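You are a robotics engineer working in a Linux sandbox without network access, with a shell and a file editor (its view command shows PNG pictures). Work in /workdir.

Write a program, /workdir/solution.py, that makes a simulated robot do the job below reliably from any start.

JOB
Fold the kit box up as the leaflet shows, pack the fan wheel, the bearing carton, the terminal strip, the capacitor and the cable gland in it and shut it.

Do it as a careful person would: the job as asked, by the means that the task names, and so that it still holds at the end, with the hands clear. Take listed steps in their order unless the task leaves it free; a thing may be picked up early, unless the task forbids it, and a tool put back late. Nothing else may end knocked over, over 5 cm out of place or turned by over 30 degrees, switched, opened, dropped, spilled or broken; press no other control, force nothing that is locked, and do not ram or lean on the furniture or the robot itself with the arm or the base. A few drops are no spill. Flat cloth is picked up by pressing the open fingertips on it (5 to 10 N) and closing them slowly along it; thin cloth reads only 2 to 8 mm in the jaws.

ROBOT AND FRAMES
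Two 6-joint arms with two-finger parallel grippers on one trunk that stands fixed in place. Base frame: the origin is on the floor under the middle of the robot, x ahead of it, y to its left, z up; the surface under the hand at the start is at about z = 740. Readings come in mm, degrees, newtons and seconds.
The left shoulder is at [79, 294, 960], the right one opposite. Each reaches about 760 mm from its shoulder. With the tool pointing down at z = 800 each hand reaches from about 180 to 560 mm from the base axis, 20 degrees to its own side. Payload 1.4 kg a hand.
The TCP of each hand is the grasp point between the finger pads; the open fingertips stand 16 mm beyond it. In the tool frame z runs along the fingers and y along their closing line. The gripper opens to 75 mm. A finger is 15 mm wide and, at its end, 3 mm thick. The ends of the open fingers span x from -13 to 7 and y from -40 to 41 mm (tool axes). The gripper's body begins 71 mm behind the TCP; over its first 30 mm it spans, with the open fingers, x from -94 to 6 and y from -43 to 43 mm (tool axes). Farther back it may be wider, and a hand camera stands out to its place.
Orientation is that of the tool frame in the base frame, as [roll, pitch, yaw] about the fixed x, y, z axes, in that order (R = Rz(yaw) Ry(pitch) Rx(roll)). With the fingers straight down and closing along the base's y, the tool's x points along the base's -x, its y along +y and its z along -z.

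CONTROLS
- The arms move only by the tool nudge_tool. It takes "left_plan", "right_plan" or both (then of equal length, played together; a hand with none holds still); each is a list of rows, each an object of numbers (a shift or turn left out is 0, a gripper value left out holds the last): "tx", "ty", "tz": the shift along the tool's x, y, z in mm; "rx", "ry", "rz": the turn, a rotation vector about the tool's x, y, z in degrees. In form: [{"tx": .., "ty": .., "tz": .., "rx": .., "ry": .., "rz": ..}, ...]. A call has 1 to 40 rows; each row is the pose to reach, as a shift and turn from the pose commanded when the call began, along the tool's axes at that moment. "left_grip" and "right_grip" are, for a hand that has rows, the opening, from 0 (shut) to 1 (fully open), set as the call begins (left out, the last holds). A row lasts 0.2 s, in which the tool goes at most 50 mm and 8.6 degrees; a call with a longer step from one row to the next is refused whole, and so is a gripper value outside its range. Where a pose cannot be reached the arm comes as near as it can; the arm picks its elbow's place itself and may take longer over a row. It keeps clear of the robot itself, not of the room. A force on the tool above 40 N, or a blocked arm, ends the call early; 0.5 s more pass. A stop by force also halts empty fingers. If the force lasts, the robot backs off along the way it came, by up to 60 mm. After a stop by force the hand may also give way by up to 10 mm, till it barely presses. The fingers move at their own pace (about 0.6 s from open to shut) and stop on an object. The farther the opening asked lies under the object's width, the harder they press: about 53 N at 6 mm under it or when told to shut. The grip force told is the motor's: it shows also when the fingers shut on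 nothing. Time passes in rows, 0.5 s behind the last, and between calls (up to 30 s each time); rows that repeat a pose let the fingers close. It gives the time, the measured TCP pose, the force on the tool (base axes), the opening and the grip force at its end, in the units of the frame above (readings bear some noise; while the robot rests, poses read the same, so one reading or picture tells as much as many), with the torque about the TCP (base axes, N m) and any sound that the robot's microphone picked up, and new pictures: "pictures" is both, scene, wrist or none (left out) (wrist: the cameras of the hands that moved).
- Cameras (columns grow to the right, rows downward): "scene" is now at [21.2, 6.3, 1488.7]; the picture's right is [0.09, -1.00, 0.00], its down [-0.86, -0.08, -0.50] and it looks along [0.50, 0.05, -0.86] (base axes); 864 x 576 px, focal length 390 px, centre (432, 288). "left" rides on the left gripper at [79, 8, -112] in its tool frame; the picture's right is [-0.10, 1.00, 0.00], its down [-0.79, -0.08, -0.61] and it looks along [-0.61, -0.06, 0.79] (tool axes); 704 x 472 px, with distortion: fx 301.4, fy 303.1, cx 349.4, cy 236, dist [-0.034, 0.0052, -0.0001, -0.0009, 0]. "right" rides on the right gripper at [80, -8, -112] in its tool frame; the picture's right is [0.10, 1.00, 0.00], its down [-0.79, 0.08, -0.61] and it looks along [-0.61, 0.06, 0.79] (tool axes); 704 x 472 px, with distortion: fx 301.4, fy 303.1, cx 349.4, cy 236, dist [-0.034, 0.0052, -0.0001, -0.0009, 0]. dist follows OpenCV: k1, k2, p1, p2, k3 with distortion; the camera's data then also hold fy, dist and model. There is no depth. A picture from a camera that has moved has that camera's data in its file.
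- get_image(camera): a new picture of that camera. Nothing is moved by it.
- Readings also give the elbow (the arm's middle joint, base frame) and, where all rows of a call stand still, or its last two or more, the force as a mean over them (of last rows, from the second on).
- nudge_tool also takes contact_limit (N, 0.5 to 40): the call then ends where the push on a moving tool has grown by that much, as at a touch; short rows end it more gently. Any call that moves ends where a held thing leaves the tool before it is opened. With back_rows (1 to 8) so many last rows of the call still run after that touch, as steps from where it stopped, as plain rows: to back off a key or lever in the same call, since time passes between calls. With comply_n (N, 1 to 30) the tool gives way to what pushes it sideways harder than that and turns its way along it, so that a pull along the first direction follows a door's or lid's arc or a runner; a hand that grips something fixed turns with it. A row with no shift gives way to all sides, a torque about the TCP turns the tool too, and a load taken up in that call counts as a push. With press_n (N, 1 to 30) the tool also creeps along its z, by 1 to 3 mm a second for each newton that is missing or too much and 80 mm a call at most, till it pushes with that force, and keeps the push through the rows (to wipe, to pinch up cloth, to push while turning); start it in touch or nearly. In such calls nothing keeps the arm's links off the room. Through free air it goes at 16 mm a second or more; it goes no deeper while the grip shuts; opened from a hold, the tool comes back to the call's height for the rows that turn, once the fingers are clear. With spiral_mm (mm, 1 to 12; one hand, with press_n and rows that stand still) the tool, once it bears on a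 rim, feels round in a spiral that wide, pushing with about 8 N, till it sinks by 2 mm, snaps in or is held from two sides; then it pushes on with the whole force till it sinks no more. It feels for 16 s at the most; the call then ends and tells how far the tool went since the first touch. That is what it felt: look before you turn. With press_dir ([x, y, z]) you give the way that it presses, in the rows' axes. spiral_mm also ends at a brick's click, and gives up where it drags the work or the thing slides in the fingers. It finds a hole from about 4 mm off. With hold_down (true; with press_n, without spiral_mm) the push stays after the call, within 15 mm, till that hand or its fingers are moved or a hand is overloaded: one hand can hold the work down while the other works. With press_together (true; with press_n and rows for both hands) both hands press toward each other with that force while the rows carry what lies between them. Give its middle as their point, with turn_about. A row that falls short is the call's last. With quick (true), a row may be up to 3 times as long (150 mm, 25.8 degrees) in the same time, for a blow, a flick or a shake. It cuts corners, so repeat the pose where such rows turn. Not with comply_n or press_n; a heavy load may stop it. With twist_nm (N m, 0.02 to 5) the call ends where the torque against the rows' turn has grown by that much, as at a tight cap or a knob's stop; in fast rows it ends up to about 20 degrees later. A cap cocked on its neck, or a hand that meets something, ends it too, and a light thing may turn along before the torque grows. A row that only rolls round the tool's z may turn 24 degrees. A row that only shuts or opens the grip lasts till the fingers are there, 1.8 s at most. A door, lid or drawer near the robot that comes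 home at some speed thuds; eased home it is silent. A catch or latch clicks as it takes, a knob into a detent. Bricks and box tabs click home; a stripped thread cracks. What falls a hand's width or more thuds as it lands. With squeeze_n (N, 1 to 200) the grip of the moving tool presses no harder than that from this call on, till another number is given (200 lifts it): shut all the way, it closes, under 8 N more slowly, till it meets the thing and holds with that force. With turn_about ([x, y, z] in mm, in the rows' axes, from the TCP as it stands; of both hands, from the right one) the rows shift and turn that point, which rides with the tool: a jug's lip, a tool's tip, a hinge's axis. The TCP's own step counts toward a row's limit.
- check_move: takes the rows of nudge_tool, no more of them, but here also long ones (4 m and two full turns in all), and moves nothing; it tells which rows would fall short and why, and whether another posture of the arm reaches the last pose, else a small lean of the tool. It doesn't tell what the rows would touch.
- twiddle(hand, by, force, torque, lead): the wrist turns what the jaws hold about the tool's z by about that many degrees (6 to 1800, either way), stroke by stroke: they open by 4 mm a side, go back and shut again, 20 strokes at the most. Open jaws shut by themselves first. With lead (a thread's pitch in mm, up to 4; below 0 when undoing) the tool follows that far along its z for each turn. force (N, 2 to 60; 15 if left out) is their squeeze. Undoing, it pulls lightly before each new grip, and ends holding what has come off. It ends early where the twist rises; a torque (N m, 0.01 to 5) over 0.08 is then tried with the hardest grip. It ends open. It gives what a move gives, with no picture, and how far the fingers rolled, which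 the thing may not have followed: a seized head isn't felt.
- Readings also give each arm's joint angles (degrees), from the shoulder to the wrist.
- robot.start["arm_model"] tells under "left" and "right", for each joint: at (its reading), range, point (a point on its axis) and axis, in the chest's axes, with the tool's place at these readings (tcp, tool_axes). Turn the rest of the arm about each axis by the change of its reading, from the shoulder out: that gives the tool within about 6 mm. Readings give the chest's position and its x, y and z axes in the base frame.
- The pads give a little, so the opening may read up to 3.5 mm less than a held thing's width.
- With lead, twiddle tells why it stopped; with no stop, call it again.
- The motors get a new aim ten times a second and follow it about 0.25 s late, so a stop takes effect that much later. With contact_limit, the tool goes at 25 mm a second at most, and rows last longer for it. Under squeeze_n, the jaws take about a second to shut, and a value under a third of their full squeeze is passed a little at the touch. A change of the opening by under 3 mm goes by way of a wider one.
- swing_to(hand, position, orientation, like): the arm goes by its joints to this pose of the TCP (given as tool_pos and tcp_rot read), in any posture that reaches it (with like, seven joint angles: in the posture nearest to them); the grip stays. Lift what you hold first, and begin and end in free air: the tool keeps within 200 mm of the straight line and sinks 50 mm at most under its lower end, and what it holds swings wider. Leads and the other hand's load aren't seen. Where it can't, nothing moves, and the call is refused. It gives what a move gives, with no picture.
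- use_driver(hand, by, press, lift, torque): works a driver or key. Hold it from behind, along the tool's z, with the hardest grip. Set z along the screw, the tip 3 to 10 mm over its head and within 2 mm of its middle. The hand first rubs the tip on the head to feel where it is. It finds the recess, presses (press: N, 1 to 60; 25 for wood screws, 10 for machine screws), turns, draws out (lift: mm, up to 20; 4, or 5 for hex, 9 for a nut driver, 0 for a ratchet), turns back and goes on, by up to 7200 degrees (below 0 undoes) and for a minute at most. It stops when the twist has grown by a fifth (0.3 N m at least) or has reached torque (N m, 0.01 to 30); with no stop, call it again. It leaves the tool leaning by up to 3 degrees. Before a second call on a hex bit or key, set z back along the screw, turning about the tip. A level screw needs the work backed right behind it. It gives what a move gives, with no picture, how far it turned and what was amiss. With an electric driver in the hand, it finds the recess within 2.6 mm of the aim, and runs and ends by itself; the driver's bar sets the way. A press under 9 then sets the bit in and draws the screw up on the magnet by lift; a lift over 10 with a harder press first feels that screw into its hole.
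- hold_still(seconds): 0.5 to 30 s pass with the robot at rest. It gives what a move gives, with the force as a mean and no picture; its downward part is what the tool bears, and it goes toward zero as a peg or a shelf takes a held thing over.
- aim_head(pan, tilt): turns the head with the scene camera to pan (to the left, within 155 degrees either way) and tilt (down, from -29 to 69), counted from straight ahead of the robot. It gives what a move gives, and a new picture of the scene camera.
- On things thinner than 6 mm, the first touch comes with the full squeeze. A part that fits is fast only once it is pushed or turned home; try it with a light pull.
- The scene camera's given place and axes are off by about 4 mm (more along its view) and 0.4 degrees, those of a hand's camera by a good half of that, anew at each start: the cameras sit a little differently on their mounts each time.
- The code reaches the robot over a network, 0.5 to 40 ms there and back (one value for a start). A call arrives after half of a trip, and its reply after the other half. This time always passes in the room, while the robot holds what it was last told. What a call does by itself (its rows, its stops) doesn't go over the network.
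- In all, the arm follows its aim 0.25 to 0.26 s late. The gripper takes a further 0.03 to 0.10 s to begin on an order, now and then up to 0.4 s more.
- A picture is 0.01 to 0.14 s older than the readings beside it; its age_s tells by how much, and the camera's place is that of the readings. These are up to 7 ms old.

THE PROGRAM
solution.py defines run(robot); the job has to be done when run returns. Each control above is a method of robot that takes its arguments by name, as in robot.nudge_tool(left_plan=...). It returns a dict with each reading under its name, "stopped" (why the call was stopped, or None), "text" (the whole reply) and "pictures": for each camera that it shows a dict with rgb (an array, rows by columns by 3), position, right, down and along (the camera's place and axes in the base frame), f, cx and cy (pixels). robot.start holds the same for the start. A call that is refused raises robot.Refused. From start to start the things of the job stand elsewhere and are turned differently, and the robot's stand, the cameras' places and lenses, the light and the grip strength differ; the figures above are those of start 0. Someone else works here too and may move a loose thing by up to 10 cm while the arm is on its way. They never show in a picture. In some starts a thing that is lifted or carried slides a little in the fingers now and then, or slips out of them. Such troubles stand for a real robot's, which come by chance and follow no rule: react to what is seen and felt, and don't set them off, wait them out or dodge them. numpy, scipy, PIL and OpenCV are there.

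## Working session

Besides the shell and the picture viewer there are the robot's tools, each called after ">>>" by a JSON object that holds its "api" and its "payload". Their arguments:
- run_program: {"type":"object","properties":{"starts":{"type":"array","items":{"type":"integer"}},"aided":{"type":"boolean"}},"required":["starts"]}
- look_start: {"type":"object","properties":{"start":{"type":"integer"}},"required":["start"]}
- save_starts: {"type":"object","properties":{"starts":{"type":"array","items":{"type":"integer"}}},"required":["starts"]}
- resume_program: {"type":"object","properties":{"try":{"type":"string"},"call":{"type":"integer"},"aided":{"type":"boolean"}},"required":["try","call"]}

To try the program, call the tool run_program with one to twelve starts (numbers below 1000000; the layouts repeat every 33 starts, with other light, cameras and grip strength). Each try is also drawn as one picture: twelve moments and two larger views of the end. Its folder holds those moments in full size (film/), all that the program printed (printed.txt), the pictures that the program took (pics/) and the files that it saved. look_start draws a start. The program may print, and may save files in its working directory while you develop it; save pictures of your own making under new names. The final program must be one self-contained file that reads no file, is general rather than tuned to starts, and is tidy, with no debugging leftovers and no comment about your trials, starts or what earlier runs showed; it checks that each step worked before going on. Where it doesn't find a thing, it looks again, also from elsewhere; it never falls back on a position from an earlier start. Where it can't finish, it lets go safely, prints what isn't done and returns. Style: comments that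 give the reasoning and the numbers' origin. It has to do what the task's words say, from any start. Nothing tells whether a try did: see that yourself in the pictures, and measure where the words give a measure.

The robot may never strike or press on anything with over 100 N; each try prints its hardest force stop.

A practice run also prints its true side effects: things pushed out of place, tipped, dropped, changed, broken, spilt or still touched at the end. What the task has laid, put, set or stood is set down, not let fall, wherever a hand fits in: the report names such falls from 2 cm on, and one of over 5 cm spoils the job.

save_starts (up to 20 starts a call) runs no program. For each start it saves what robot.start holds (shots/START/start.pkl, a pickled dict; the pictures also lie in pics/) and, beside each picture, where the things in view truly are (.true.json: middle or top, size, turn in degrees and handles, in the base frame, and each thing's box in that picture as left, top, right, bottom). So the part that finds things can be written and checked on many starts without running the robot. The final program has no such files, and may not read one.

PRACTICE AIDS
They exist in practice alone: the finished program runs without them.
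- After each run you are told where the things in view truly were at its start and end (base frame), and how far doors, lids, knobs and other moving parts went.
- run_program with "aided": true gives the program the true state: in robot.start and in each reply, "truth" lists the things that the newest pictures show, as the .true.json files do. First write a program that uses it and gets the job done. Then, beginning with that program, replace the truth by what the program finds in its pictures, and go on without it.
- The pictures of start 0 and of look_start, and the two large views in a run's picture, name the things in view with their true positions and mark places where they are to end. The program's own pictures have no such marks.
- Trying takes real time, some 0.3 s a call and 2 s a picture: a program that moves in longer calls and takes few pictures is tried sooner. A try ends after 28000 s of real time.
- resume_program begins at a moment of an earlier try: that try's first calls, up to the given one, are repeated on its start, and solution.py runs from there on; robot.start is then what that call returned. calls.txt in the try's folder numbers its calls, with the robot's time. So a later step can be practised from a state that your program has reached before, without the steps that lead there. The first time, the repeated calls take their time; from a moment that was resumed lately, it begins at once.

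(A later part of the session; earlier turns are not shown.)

```bash
cd /workdir && wc -l src/*.py && cat src/h_lid.py
```

```text
   105 src/a_geom.py
   118 src/b_box.py
   248 src/c_view.py
   362 src/d_arm.py
   122 src/e_calib.py
   181 src/f_parts.py
   278 src/g_folds.py
   193 src/h_lid.py
   496 src/j_job.py
    15 src/k_run.py
  2118 total
# ---------------------------------------------------------------------------------- the lid

class Lid:
    """The lid in the box frame, from the back wall's angle and the lid's own slope."""

    def __init__(self, back, slope):
        self.back, self.slope = back, slope
        self.hinge = np.array([BACK + WALL * cos(back), 0, CARD / 2 + WALL * sin(back)])
        self.up = np.array([cos(slope), 0, sin(slope)])
        self.inward = np.array([-sin(slope), 0, cos(slope)])

    @classmethod
    def of(cls, box):
        return cls(box["back wall"], box["back wall"] + box["lid"])

    def towards(self, back, slope, share):
        return Lid(self.back + share * (back - self.back), self.slope + share * (slope - self.slope))

    def wing(self, side, angle, slant, along, tilt=0, clear=0):
        """Pinches a wing `along` mm from the hinge, the fingers `slant` degrees off its crease.

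        With a `tilt` the jaws stand that much farther round than the wing, and bend it as they
        shut.  `clear` draws the hand back along its fingers.
        """
        out = side * cos(angle) * V + sin(angle) * self.inward
        place = self.hinge + 107 * side * V + along * self.up + 20 * out
        behind = cos(slant) * self.up + sin(slant) * out
        aim = pointing(place + clear * behind, -behind, cos(slant) * out - sin(slant) * self.up)
        return aim.moved(about(place, side * tilt * self.up))

    def flap(self, side, angle, tilt=0, clear=0):
        out = cos(angle) * self.up + sin(angle) * self.inward
        place = self.hinge + LID * self.up + 66 * side * V + 14 * out
        return pointing(place + clear * out, -out, side * V).moved(about(place, -tilt * V))


def pinch(hand, aim, clear, jaw):
    """Slips the open fingers over a panel's edge and shuts them; `aim` takes the clearance."""
    hand.swing(aim(clear).raised(max(0, 70 - aim(clear).frame[2, 3])))
    hand.go(aim(clear), speed=120, grip=jaw)
    hand.go(aim(0), speed=80)
    hand.go(aim(0), grip=0, squeeze=200)
    if hand.jaw < 1:
        raise Trouble("there is no card between the fingers")


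def unpinch(hand, aim):
    """Lets go of the lid where it rests by itself, and takes both hands away."""
    hand.go(aim(0), speed=80, turn=7)
    hand.go(aim(0), grip=30)
    hand.go(aim(60), speed=120)
    hand.park()
    hand.other.rise(100)


def raise_lid(hand, box):
    """Lifts lid and back wall by a wing, and then bends the crease between them."""
    lid, angle = Lid.of(box), box[f"{hand.name} wing"]
    tilt = max(28 - angle, 0)

    def held(back, slope, force=(0, 0, 0), clear=0):
        return Lid(back, slope).wing(hand.side, 26, 80, 62, clear=clear).pushing(force)

    hold_down(hand.other, (-20, 45 * hand.side), -25 * UP, 30)
    pinch(hand, lambda clear: lid.wing(hand.side, angle, 80, 62, tilt, clear), 42, 40)
    path = [lid.towards(90, 90, share) for share in np.linspace(0.2, 1, 5)]
    hand.go(*(held(on.back, on.slope, on.slope / 36 * on.inward + 2 * on.up) for on in path),
            speed=80, turn=7)
    hand.rig.wait(8)
    hand.go(held(60, 90, -2 * UP), held(27, 92, -6 * UP), speed=80, turn=7)
    hand.rig.wait(8)
    unpinch(hand, lambda clear: held(44, 76, clear=clear))


def fold_wing(hand, box):
    """Pinches the wing on this hand's side and twists it inward about its crease."""
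    lid, angle, raised = Lid.of(box), box[f"{hand.name} wing"], Lid(57, 97)
    tilt = max(25 - angle, 0)

    def held(on, angle, tilt=0, clear=0):
        return on.wing(hand.side, angle, 38, 82, tilt, clear)

    hold_down(hand.other, (-33, -64 * hand.side), -25 * UP, 0, twist=-28)
    pinch(hand, lambda clear: held(lid, angle, tilt, clear), 55, 50)
    # The wrist turns far enough only while the lid is drawn upright.
    way = [held(lid.towards(raised.back, raised.slope, share),
                angle + tilt + share * (100 - angle - tilt)) for share in np.linspace(0, 1, 7)[1:]]
    way += [held(raised, a) for a in (110, 120, 130, 137, 143.5, 150)]
    hand.go(*hand.feasible(way) or way, speed=80, turn=7)
    hand.rig.wait(8)
    hand.go(*(held(raised, a) for a in (137, 123, 110)), speed=80, turn=7)
    unpinch(hand, lambda clear: held(Lid(lid.back, lid.slope + 2), 88, clear=clear))


def fold_flap(hand, box):
    lid, angle = Lid.of(box), box["flap"]
    tilt = max(42 - angle, 0)
    hold_down(hand.other, (-25, -62 * hand.side), -25 * UP, 12)
    pinch(hand, lambda clear: lid.flap(hand.side, angle, tilt, clear), 45, 50)
    hand.go(*(lid.towards(38, 62, share).flap(hand.side, angle + tilt + share * (108 - angle - tilt))
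              for share in np.linspace(0, 1, 7)[1:]), speed=80, turn=7)
    hand.rig.wait(8)
    hand.go(Lid(40, 70).flap(hand.side, 85), speed=80, turn=7)
    unpinch(hand, lambda clear: lid.flap(hand.side, 60, clear=clear))


def carry_box(hand, route):
    """Takes the box by its double front wall and slides it along a route of poses."""
    side = hand.side * V
    grasp = pointing([-63, 0, 24], -side * sin(14) - UP * cos(14), side)
    hand.reach(grasp, 90, grip=36)
    hand.go(grasp, grip=0, squeeze=200)
    if hand.jaw < 5:
        raise Trouble("the front wall is not between the fingers")
    hand.go(*(grasp.raised(1).moved(inverse(route[0].frame) @ box.frame) for box in route),
            speed=80, turn=6)
    hand.go(hand.aim, grip=34)
    hand.go(hand.aim.moved(pose(place=-60 * hand.aim.frame[:3, 2])), speed=120)


SPAN, FORK = 50, 60                         # the openings of the hands before and behind the box


def lower_lid(front, back):
    """One hand stands before the box as a stop.  The other comes from behind with open fingers:
    the lower pushes the back wall up, and the upper brings the lid down till the wings are in."""
    def stop(force):
        return front.aim(1, 28, -45, (-force, 0))

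    def fork(out, z, lean, inward, down=0):
        return back.aim(out, z, lean, (-inward, -down), FORK)

    front.hand.swing(front.aim(14, 90, -45))
    front.hand.go(front.aim(12, 28, -45), stop(0), speed=80, grip=0)
    back.hand.swing(fork(125, 70, -70, 0))
    back.hand.go(fork(110, 35, -72, 0), speed=100, grip=FORK)
    front.hand.rig.move({front.hand: [stop(1), stop(4), stop(7)],
                         back.hand: [fork(45, 33, -72, 1), fork(15, 33, -72, 4), fork(0, 35, -72, 7)]},
                        speed=50)
    front.hand.rig.move({front.hand: [stop(7), stop(5), stop(3)],
                         back.hand: [fork(0, 35, -55, 7, 1), fork(0, 35, -45, 5, 3),
                                     fork(0, 35, -36, 3, 4)]})
    if back.hand.now[2, 3] > back.hand.aim.frame[2, 3] + 7:
        raise Trouble("the lid does not come down")


def on_lid(front, slope, lean, reach, inward=0, down=0):
    """The front hand's inner finger on the lid at this slope, the outer `reach` from the hinge."""
    along = reach - SPAN * cos(lean + slope)
    out = along * cos(slope) + SPAN * cos(lean) - BACK - 68
    z = WALL + CARD + along * sin(slope) - SPAN * sin(lean)
    return front.aim(out, z, -lean, (-inward, -down), SPAN)


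def backing(back, inward, down=0):
    """The back hand with one finger behind the back wall and the other on the lid."""
    return back.aim(0, 35, -40, (-inward, -down), FORK)


def tuck_flap(front, back):
    """With one finger on the lid and the other on the flap, the front hand pushes the flap in
    behind the front wall, while the other hand backs the box."""
    def both(fronts, backs, **options):
        front.hand.rig.move({front.hand: fronts, back.hand: backs}, **options)

    # The back wall as it is felt is surer than as it was seen.
    felt = np.clip(back.outer_finger + 1, -15, 15) * U
    front.point, back.point = front.point + felt, back.point + felt
    both([front.aim(30, 35, -40), front.aim(35, 120, -15)], [backing(back, 0, 3)], speed=100)
    both([on_lid(front, 46, 0, 140), on_lid(front, 32, 0, 136, 0, 1),
          on_lid(front, 22, 5, 134, 1, 2)],
         [backing(back, 0, 3), backing(back, 0, 1), backing(back, 1)], grip=SPAN)
    for stage in ((22, 5, 120, 7, 2), (11, 12, 120, 7, 4), (4, 0, 124, 4, 12)):
        both([on_lid(front, *stage)], [backing(back, 7)])
    both([on_lid(front, 8, -3, 130), on_lid(front, 22, 5, 150)], [backing(back, 0)])


def press_home(front, back):
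    """Presses the lid down with the front hand's inner finger, while the outer one passes the
    wall.  Tells whether the lid was felt to be right down."""
    rig = front.hand.rig
    if front.hand.now[2, 3] > 150:
        front.hand.reach(on_lid(front, 22, 5, 150), 130, grip=SPAN)
        back.hand.reach(back.aim(25, 60, -40, jaw=FORK), 130, grip=FORK)
    rig.move({front.hand: [on_lid(front, 20, 12, 163), on_lid(front, 10, 12, 163, 0, 2),
                           on_lid(front, 0, 12, 163, 0, 5), on_lid(front, 0, 12, 163, 2, 10)],
              back.hand: [backing(back, 0)] * 3 + [backing(back, 6)]})
    rig.wait(5)
    home = front.hand.now[2, 3] < front.hand.aim.frame[2, 3]    # on a shut lid it gets 7 mm lower
    rig.move({front.hand: [on_lid(front, 0, 12, 163), on_lid(front, 30, 12, 170)],
              back.hand: [backing(back, 0), back.aim(25, 60, -40, jaw=FORK)]})
    return home
```

```bash
cd /workdir && cat src/j_job.py src/k_run.py
```

```text
# ---------------------------------------------------------------------------------- the job

# Where the box stands for each stage (x, y, heading), so that both hands reach what they fold.
SIDES_AT, FRONT_AT = (370, -5, 0), (375, -15, -90)
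PACK_AT, SHUT_AT = (345, 5, 0), (375, -20, -90)
POSE = ["x", "y", "heading"]
TRAY = {"front wall": 89.5, "wall top": 80, "inner wall": 99, "left side": 89, "right side": 89,
        "left front ear": 89.5, "right front ear": 89.5}        # as the locked tabs hold them
SHUT = {"back wall": 88, "lid": 95, "flap": 84, "left wing": 88, "right wing": 88}
STOWAGE = (-48, -102), (63, 102)            # the floor (u, v) that the flap and wings leave free
CARRY, OVER_WALL = 33, 60                   # a part's foot just clears the others, or the wall
PLATE_EDGE = np.mgrid[170:171, -420:421:12, 830:861:15].reshape(3, -1).T    # the robot's own front


def over_part(place, facing, lean, floor=0):
    """Grasp in the base frame, with the fingertips 5 mm above what the part stands on."""
    side = np.array([cos(facing), sin(facing), 0])
    tip = np.r_[place[:2], TABLE_Z + floor + 5 + 7 * sin(abs(lean))] - 6 * sin(lean) * side
    return pointing(tip, -side * sin(lean) - UP * cos(lean), side)


class Job:
    """What is known of the box and the parts, and the steps of the work with their checks."""

    def __init__(self, robot):
        self.rig, self.parts = Rig(robot), kit_parts()
        self.left, self.right = self.rig.left, self.rig.right
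        self.box = self.station = self.table = self.view = self.gaze = None
        self.locked = self.lid_home = False

    # ------------------------------------------------------------------------------ looking

    def believe(self, box):
        self.box, self.rig.frame, self.rig.obstacles = box, box.frame, box.skin()

    def fitted(self, box, scans):
        """The box fitted to the latest picture: its place, then the creases named in each scan."""
        view, fits = self.view, []
        # The search widens till the edges agree: as expected, moved, or turned any way.
        for turns in (None, np.arange(-24, 25, 4), np.arange(-180, 180, 5)):
            guess = box if turns is None else match_outline(box, view, turns)
            guess = refine_box(guess, view, POSE)
            for ranges in scans:
                guess = scan_creases(guess, view, ranges)
            loose = [name for name in CREASES
                     if abs(guess[name]) > 3 and not (self.locked and name in TRAY)]
            guess = refine_box(guess, view, POSE + loose, (4, 3, 2, 2))
            fits.append((Edges(guess, view).score(), guess))
            if agreement(guess, view) > (0.85 if turns is None else 0.62):
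                break
        return max(fits, key=lambda fit: fit[0])[1]

    def observe(self, expected=None, *scans):
        """Brings the box up to date.  A right fit agrees by 0.7 or more, a wrong one by 0.3."""
        box = self.box.but(expected or {})
        self.rig.obstacles = np.concatenate([self.box.skin(), box.skin()])
        for aside in (0, -20, 20):
            self.view = self.rig.look(self.gaze + [aside, 0])
            guess = self.fitted(box, scans)
            if agreement(guess, self.view) > 0.45:
                self.believe(guess)
                return
        raise Trouble("the box is not to be seen")

    def find_blank(self):
        for self.gaze in np.array([(0, 58), (0, 50), (-12, 64), (12, 58)]):
            self.view = self.rig.look(self.gaze)
            box = match_outline(Box().at(400, 0, 0), self.view, np.arange(-180, 180, 4))
            self.box = refine_box(box, self.view, POSE)
            if agreement(self.box, self.view) > 0.6:
                self.rig.camera_error = scene_camera_error(self.box, self.view)
                self.observe()
                self.table = Table(self.view, self.box)
                return
        raise Trouble("the blank is not to be seen")

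    def calibrate(self, hand):
        """Calibrates on the blank, and again if somebody has moved it meanwhile."""
        for _ in range(3):
            before, agreed = self.box, True
            try:
                calibrate(hand, before)
            except Trouble:
                agreed = False
            self.observe()
            if agreed and abs(six_of(inverse(before.frame) @ self.box.frame)).max() < 1.5:
                return
        raise Trouble(f"the {hand.name} arm cannot be calibrated")

    # ------------------------------------------------------------------------------ trying

    def let_go(self):
        """Takes the load off, opens the fingers and lifts the hands clear of the box."""
        low = [hand for hand in self.rig.hands.values()
               if (self.rig.frame @ hand.now)[2, 3] < TABLE_Z + 200]
        for hand in low:
            with suppress(Trouble):
                hand.turn_joints(Aim(hand.now))
            opening = min(hand.jaw + 14, JAW)
            for _ in range(3):                  # a stop by force also halts the fingers
                with suppress(Trouble):
                    hand.go(hand.aim, grip=opening, squeeze=200)
                    break
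        barred = []
        for hand in low:
            # Backing out along the fingers frees them from whatever they straddle.
            backed = hand.aim.moved(pose(place=-45 * hand.aim.frame[:3, 2]))
            try:
                hand.go(hand.eased(backed), hand.eased(backed.raised(55)), speed=100)
            except Trouble:
                barred.append(hand)
        for hand in barred:                     # the other arm is now out of its way
            with suppress(Trouble):
                hand.go(hand.eased(hand.aim.raised(80)), speed=100)

    def achieve(self, what, done, action, review, tries=3, passable=None):
        """Does an action and reviews the result till it is done, or at the last passable."""
        for _ in range(tries):
            if done():
                return
            try:
                action()
            except Trouble as trouble:
                print(f"{what}: {trouble}; looking again")
                self.let_go()
            review()
        if not (passable or done)():
            raise Trouble(f"{what} did not work")

    # ------------------------------------------------------------------------------ moving the box

    def clear_of_leaflet(self, box):
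        spare = self.table.spare(np.concatenate(box.outlines()))
        return box.but({"x": box["x"] + min(spare - 10, 0)})

    def stand(self, x, y, heading):
        """The box at about that place, drawn back or aside as far as the leaflet demands."""
        options = [self.clear_of_leaflet(self.box.at(x, y + aside, heading + turn))
                   for aside in (0, -25, 25, -50) for turn in (0, -8, 8)]
        return min(options, key=lambda box: x - box["x"] + 0.3 * abs(box["y"] - y)
                   + 0.8 * abs(box["heading"] - heading))

    def ear_stand(self, hand, box):
        """The box, or a better stand if the hand would meet the robot's body at its front ear."""
        def root(box):
            return apply(box.frame, [-BACK, hand.side * SIDEWAYS, 0])[0]

        def cost(box):
            return 2 * max(290 - root(box), 0) + abs(box["heading"]) + 0.2 * abs(box["y"])

        others = [self.clear_of_leaflet(box.at(SIDES_AT[0], y * hand.side, turn * hand.side))
                  for y in (-80, 0, 70, 135) for turn in (0, -10, -22)]
        return box if root(box) > 265 else min(others, key=cost)

    def route(self, start, goal):
        """Poses from one to the other.  A half turn takes the lid by the right, which is free."""
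        turn = wrap(goal["heading"] - start["heading"])
        turn += 360 * (turn < -150)
        places = np.linspace([start[key] for key in POSE],
                             [goal["x"], goal["y"], start["heading"] + turn], 13)
        return [start] + [self.clear_of_leaflet(start.at(*place)) for place in places[1:]]

    def place_box(self, x, y, heading):
        self.station = self.stand(x, y, heading)
        self.move_box()

    def move_box(self, slack=1):
        """Brings the box to its station, if it is farther off than the hands' reach allows for."""
        goal, expected = self.station, {}

        def there():
            off = abs(six_of(inverse(goal.frame) @ self.box.frame))
            return np.hypot(*off[:2]) < 17 * slack and off[5] < 7 * slack

        def slide():
            route = self.route(self.box, goal)
            route = [box for box in route if abs(box["heading"] - route[0]["heading"]) <= 100]
            expected.update({key: route[-1][key] for key in POSE})
            if self.locked:
                carry_box(self.right, route)
            else:
                slide_box(self.rig, route)
            self.box = route[-1]

        self.achieve("moving the box", there, slide, lambda: self.observe(expected), tries=5)

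    # ------------------------------------------------------------------------------ the parts

    def locate(self, part):
        """Finds a part with the scene camera, or else with a hand's camera over each side."""
        if part.find(self.view, self.table.wide):
            return
        for y in (330, -330, 130, -130):
            hand = self.left if y > 0 else self.right
            for x in (300, 420):
                aim = pointing([x, y, TABLE_Z + 190], [0.2, 0, -1], -U)
                hand.swing(aim.moved(inverse(self.rig.frame)))
                hand.go(hand.aim, grip=JAW)
                if part.find(hand.look(), self.table.wide):
                    return
            hand.park()
        raise Trouble(f"the {part.name} is not to be seen")

    def review(self, part):
        self.observe()
        self.locate(part)

    def inside(self, part):
        u, v, _ = apply(inverse(self.box.frame), [*part.place, TABLE_Z])
        return abs(u) < BACK and abs(v) < SIDEWAYS

    def grasps(self, part, crosswise):
        """Each hand, facing and lean that reaches the part and the gap it leaves, easiest first."""
        options, floor = [], CARD * self.inside(part)
        things = np.concatenate([self.box.skin()]
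                                + [other.skin() for other in self.parts if other is not part])
        things = things[things[:, 2] > TABLE_Z + 2 * CARD * self.inside(part)]
        step = 30 if part.round else 90 if crosswise or part.size[0] == part.size[1] else 180
        for hand, facing in product(self.rig.hands.values(), part.yaw + np.arange(0, 360, step)):
            askew = abs(wrap(facing - bearing(*(hand.arm.points[0][:2] - part.place))))
            cost = 0.1 * askew + part.width(facing) - 0.2 * hand.side * part.place[1]
            # Leaning more than 42 degrees, the camera would meet the table.
            for lean in (0, 10, 20, 28, 35, 42, -15, -28):
                if askew > 108 or cost > 300:
                    break
                aim = over_part(part.place, facing, lean, floor)
                if (clearance(aim, JAW, PLATE_EDGE) > 11
                        and min(hand.arm.room(aim.raised(z).frame) for z in (0, 45)) > 2):
                    gap = min(clearance(aim, part.width(facing) + 20, things), 14)
                    options.append((cost + abs(lean) - 4 * gap, hand, facing, lean, gap))
                    cost += 200                 # a second lean is only for want of better
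        if not options:
            raise Trouble(f"the {part.name} is out of reach")
        return [option[1:] for option in sorted(options, key=lambda option: option[0])]

    def take(self, part, crosswise):
        """Grips the part by the easiest grasp that the robot allows; returns hand and lean."""
        self.rig.frame = np.eye(4)
        for hand, facing, lean, gap in self.grasps(part, crosswise):
            aim = over_part(part.place, facing, lean, CARD * self.inside(part))
            with suppress(Refusal):
                hand.other.park()
                hand.swing(hand.eased(aim.raised(90)))
                if len(hand.feasible([aim.raised(45), aim])) == 2:
                    break
        else:
            raise Trouble(f"the {part.name} is out of reach")
        width = part.width(facing)
        hand.go(aim.raised(45), speed=150, grip=min(width + np.clip(14 + gap, 8, 28), JAW),
                squeeze=200)
        hand.go(aim, speed=70)
        hand.go(aim, grip=0, squeeze=30)
        if not 10 < hand.jaw < 1.45 * width:
            raise Trouble(f"the {part.name} is not in the fingers")
        return hand, lean

    @staticmethod
    def set_down(part, hand, way, aim, opening):
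        """Carries the part along a way, lowers it till it bears on something and lets go."""
        try:
            hand.go(hand.aim.raised(CARRY), *way, speed=130, turn=8)
            hand.go(aim.raised(10), speed=80)
            hand.go(aim.raised(-1).pushing(-2.5 * UP), speed=20)
        finally:
            part.place = hand.now[:2, 3]        # also where to look for it if it has slipped out
        if hand.jaw < 8:
            raise Trouble(f"the {part.name} has slipped out")
        hand.go(Aim(hand.now), grip=min(hand.jaw + opening, JAW), squeeze=200)
        hand.go(*(hand.eased(hand.aim.raised(z)) for z in (60, 140)), speed=150)

    def working_area(self):
        """The map's cells that the box and the hands will sweep while it is folded."""
        flat, turned = self.stand(*SIDES_AT), self.stand(*FRONT_AT)
        boxes = self.route(self.box, flat)
        for hand in self.rig.hands.values():
            boxes += self.route(self.ear_stand(hand, flat), turned)
        area = paint([cell_of(outline) for box in boxes for outline in box.outlines()]) > 0
        return area | (map_distance([flat["x"], flat["y"]]) < 190)

    def free_spot(self, part, room, shoulder, lean):
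        """The nearest place for a part that is clear, on the table and within easy reach."""
        span = map_distance(shoulder)
        # Each need that a cell falls short of counts against it, the table's edge above all.
        needs = [(20, part.radius + 15 - distance_to(~self.table.top)),
                 (4, part.radius + 32 - room), (4, 250 - MAP_X),
                 (4, span - 425 - 4 * min(lean, 0)), (4, 260 + 4 * max(lean, 0) - span),
                 (0.1, map_distance(part.place))]
        needs += [(5, part.radius + other.radius + 40 - map_distance(other.place))
                  for other in self.parts if other is not part]
        best = sum(weight * np.maximum(need, 0) for weight, need in needs).argmin()
        return np.array([MAP_X.flat[best], MAP_Y.flat[best]])

    def set_aside(self, part, room):
        """Moves a part that is in the way, or that only a leaning hand reaches, to a free spot."""
        def clear():
            return room[tuple(np.round(cell_of(part.place)).astype(int))] > part.radius + 18

        def settled():
            return clear() and abs(self.grasps(part, True)[0][2]) < 20

        def move():
            hand, lean = self.take(part, True)
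            shoulder = hand.arm.points[0][:2]
            spot = self.free_spot(part, room, shoulder, lean)
            aim = over_part(spot, bearing(*(shoulder - spot)), lean)
            self.set_down(part, hand, [aim.raised(CARRY)], aim, 22)

        self.achieve(f"setting the {part.name} aside", settled, move, lambda: self.review(part),
                     tries=5, passable=clear)

    def make_room(self):
        for part in self.parts:
            self.locate(part)
        room = distance_to(self.working_area())
        # The outer ones first, which frees their places for the others.
        for part in sorted(self.parts, key=lambda part: -abs(part.place[1])):
            self.set_aside(part, room)

    def footprint(self, part):
        """The least and the greatest u and v of a part."""
        corners = apply(inverse(self.box.frame), part.corners(part.place, part.yaw, [0]))[:, :2]
        return corners.min(0), corners.max(0)

    def free_berth(self, part):
        """The part's berth, moved as far as the parts in the box make it needful."""
        spots = np.mgrid[-30:45:2, -84:85:2].reshape(2, -1).T
        half = part.size[1::-1] / 2
        low, high = np.array(STOWAGE)
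        gap = np.minimum(spots - half - low, high - half - spots).min(1)
        for other in self.parts:
            if other is not part and self.inside(other):
                low, high = self.footprint(other)
                apart = np.maximum(low - spots, spots - high) - half - [8, 0]   # 8 for a finger
                gap = np.minimum(gap, apart.max(1))
        cost = np.linalg.norm(spots - part.berth, axis=1) + 20 * np.maximum(6 - gap, 0)
        return spots[cost.argmin()]

    def packed(self, part):
        low, high = self.footprint(part)
        return (low > STOWAGE[0]).all() and (high < STOWAGE[1]).all()

    def pack(self, part):
        def move():
            hand, lean = self.take(part, False)
            frame, facing = self.box.frame, self.box["heading"] + 90 * hand.side
            berth = over_part(apply(frame, [*self.free_berth(part), 0]), facing, lean, CARD)
            way = [berth.raised(CARRY)]
            if not self.inside(part):
                u, v, _ = apply(inverse(frame), [*part.place, TABLE_Z])
                corner, gate = (over_part(apply(frame, [15, np.sign(v) * wide, 0]), facing, lean)
                                for wide in (max(abs(v), SIDEWAYS + 125), SIDEWAYS + 55))
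                # It stays low till it is beside the box, so that it has not far to fall, and
                # from behind it comes round a corner, so that the hand's body misses the lid.
                way = [hand.eased(corner.raised(CARRY))] * int(u > 15) + [
                    gate.raised(CARRY), gate.raised(OVER_WALL), berth.raised(OVER_WALL - CARD)]
            self.set_down(part, hand, way, berth, 9)

        self.locate(part)
        self.achieve(f"packing the {part.name}", lambda: self.packed(part), move,
                     lambda: self.review(part), tries=6)

    def check_packing(self):
        """A part may have pushed another one about, so all are looked at once more."""
        for part in self.parts:
            self.pack(part)

    # ------------------------------------------------------------------------------ the folds

    def fold(self, what, done, action, review, **options):
        """As `achieve`, but a box that has been pushed off its station is first brought back."""
        def attempt():
            self.move_box(slack=2)
            action()

        self.achieve(what, done, attempt, review, **options)

    def side(self, hand):
        name = f"{hand.name} side"
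        expected = {name: 88, f"{hand.name} front ear": -12, f"{hand.name} back ear": -12}
        self.fold(f"folding the {name}", lambda: self.box[name] > 72,
                  lambda: fold_side(hand, self.box[name]),
                  lambda: self.observe(expected, {name: np.arange(0, 125, 6)}))

    def ears(self, hand):
        names = {-1: f"{hand.name} front ear", 1: f"{hand.name} back ear"}
        scans = [{name: np.arange(-20, 125, 6)} for name in names.values()]

        def unfolded():
            return [end for end, name in names.items() if self.box[name] < 64]

        self.station = self.ear_stand(hand, self.box)
        self.move_box()
        self.fold(f"folding the {hand.name} ears", lambda: not unfolded(),
                  lambda: fold_ears(hand, unfolded()),
                  lambda: self.observe(dict.fromkeys(names.values(), 84), *scans))

    def upright(self, hand):
        name = f"{hand.name} side"
        self.fold(f"straightening the {name}", lambda: self.box[name] > 83,
                  lambda: straighten_side(hand, self.box[name]),
                  lambda: self.observe({}, {name: np.arange(60, 110, 4)}),
                  passable=lambda: self.box[name] > 75)

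    def first_bend(self, holder, end, name, least):
        self.fold(f"bending the {name}", lambda: self.box[name] > least,
                  lambda: tip_over_wall(holder, end),
                  lambda: self.observe({name: 18}, {name: np.arange(0, 50, 3)}))

    def front(self):
        scan = {"front wall": (20, 45, 70, 86), "wall top": (5, 40, 63), "inner wall": (5, 40, 80)}
        # Locked, the three creases make 268 degrees; a wall that has sprung out again has 230.
        self.fold("rolling the front wall", lambda: sum(self.box[name] for name in scan) > 255,
                  lambda: roll_front(self.left), lambda: self.observe(TRAY, scan))
        self.box, self.locked = self.box.but(TRAY), True

    def observe_lid(self, expected, *scans):
        """As `observe`, after a search over the two creases that carry the lid."""
        self.observe(expected, {"back wall": np.arange(10, 70, 7), "lid": np.arange(0, 65, 7)},
                     *scans)

    def lid(self):
        self.fold("raising the lid", lambda: Lid.of(self.box).slope > 58,
                  lambda: raise_lid(self.right, self.box),
                  lambda: self.observe_lid({"back wall": 44, "lid": 31}))

    def wing(self, hand):
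        name = f"{hand.name} wing"
        # Below 80 degrees a wing may land on the side wall instead of inside it.
        self.fold(f"folding the {name}", lambda: self.box[name] > 80,
                  lambda: fold_wing(hand, self.box),
                  lambda: self.observe_lid({name: 86}, {name: np.arange(0, 115, 6)}),
                  passable=lambda: self.box[name] > 72)

    def flap(self):
        self.fold("folding the flap", lambda: self.box["flap"] > 45,
                  lambda: fold_flap(self.right, self.box),
                  lambda: self.observe_lid({"flap": 60}, {"flap": np.arange(0, 100, 6)}))

    def shut(self):
        def tucked():
            return Lid.of(self.box).slope > 160

        def close():
            front, back = Across(self.left, (-68, 0), -U), Across(self.right, (68, 0), U)
            if not tucked():
                lower_lid(front, back)
                tuck_flap(front, back)
            self.lid_home = press_home(front, back)

        def review():
            # Only the flap's friction holds the lid, so it is now down or else wide open.
            if self.lid_home:
                self.rig.obstacles = self.box.but(SHUT).skin()
            self.view = self.rig.look(self.gaze)
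            shut = self.fitted(self.box.but(SHUT), [{"lid": np.arange(72, 97, 4)}])
            if agreement(shut, self.view) > 0.65:
                self.believe(shut)
            else:
                self.lid_home = False
                self.observe_lid({"back wall": 40, "lid": 36}, {"flap": np.arange(45, 100, 9)})

        # The picture tells the slope of a lowered lid only to 7 degrees, so it is also felt.
        self.fold("shutting the lid", lambda: tucked() and self.lid_home, close, review, tries=4,
                  passable=lambda: Lid.of(self.box).slope > 176)

    def steps(self):
        """The work in the leaflet's order."""
        left, right = self.left, self.right
        return [
            ("find the blank", self.find_blank),
            ("calibrate the left arm", self.calibrate, left),
            ("calibrate the right arm", self.calibrate, right),
            ("make room", self.make_room),
            ("lay the blank straight", self.place_box, *SIDES_AT),
            ("fold up the left side", self.side, left),
            ("fold up the right side", self.side, right),
            ("fold in the left ears", self.ears, left),
            ("fold in the right ears", self.ears, right),
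            ("straighten the left side", self.upright, left),
            ("straighten the right side", self.upright, right),
            ("turn the front wall to the left hand", self.place_box, *FRONT_AT),
            ("bend the front wall", self.first_bend, left, -1, "front wall", 12),
            ("roll the front wall over", self.front),
            ("bend the back wall", self.first_bend, right, 1, "back wall", 8),
            ("turn the box back", self.place_box, *PACK_AT),
            ("raise the back wall and the lid", self.lid),
            ("fold in the left wing", self.wing, left),
            ("fold in the right wing", self.wing, right),
            ("fold the flap", self.flap),
            *((f"pack the {part.name}", self.pack, part) for part in self.parts),
            ("check the packing", self.check_packing),
            ("turn the lid to the right hand", self.place_box, *SHUT_AT),
            ("shut the lid", self.shut),
        ]




def run(robot):
    job = Job(robot)
    steps = job.steps()
    for count, (_, step, *arguments) in enumerate(steps):
        try:
            step(*arguments)
        except Trouble as trouble:
            job.let_go()
            with suppress(Trouble):
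                job.rig.park()
            print(f"Stopped: {trouble}. Not done: {'; '.join(rest[0] for rest in steps[count:])}.")
            return
    print("The box is folded, packed and shut.")
```

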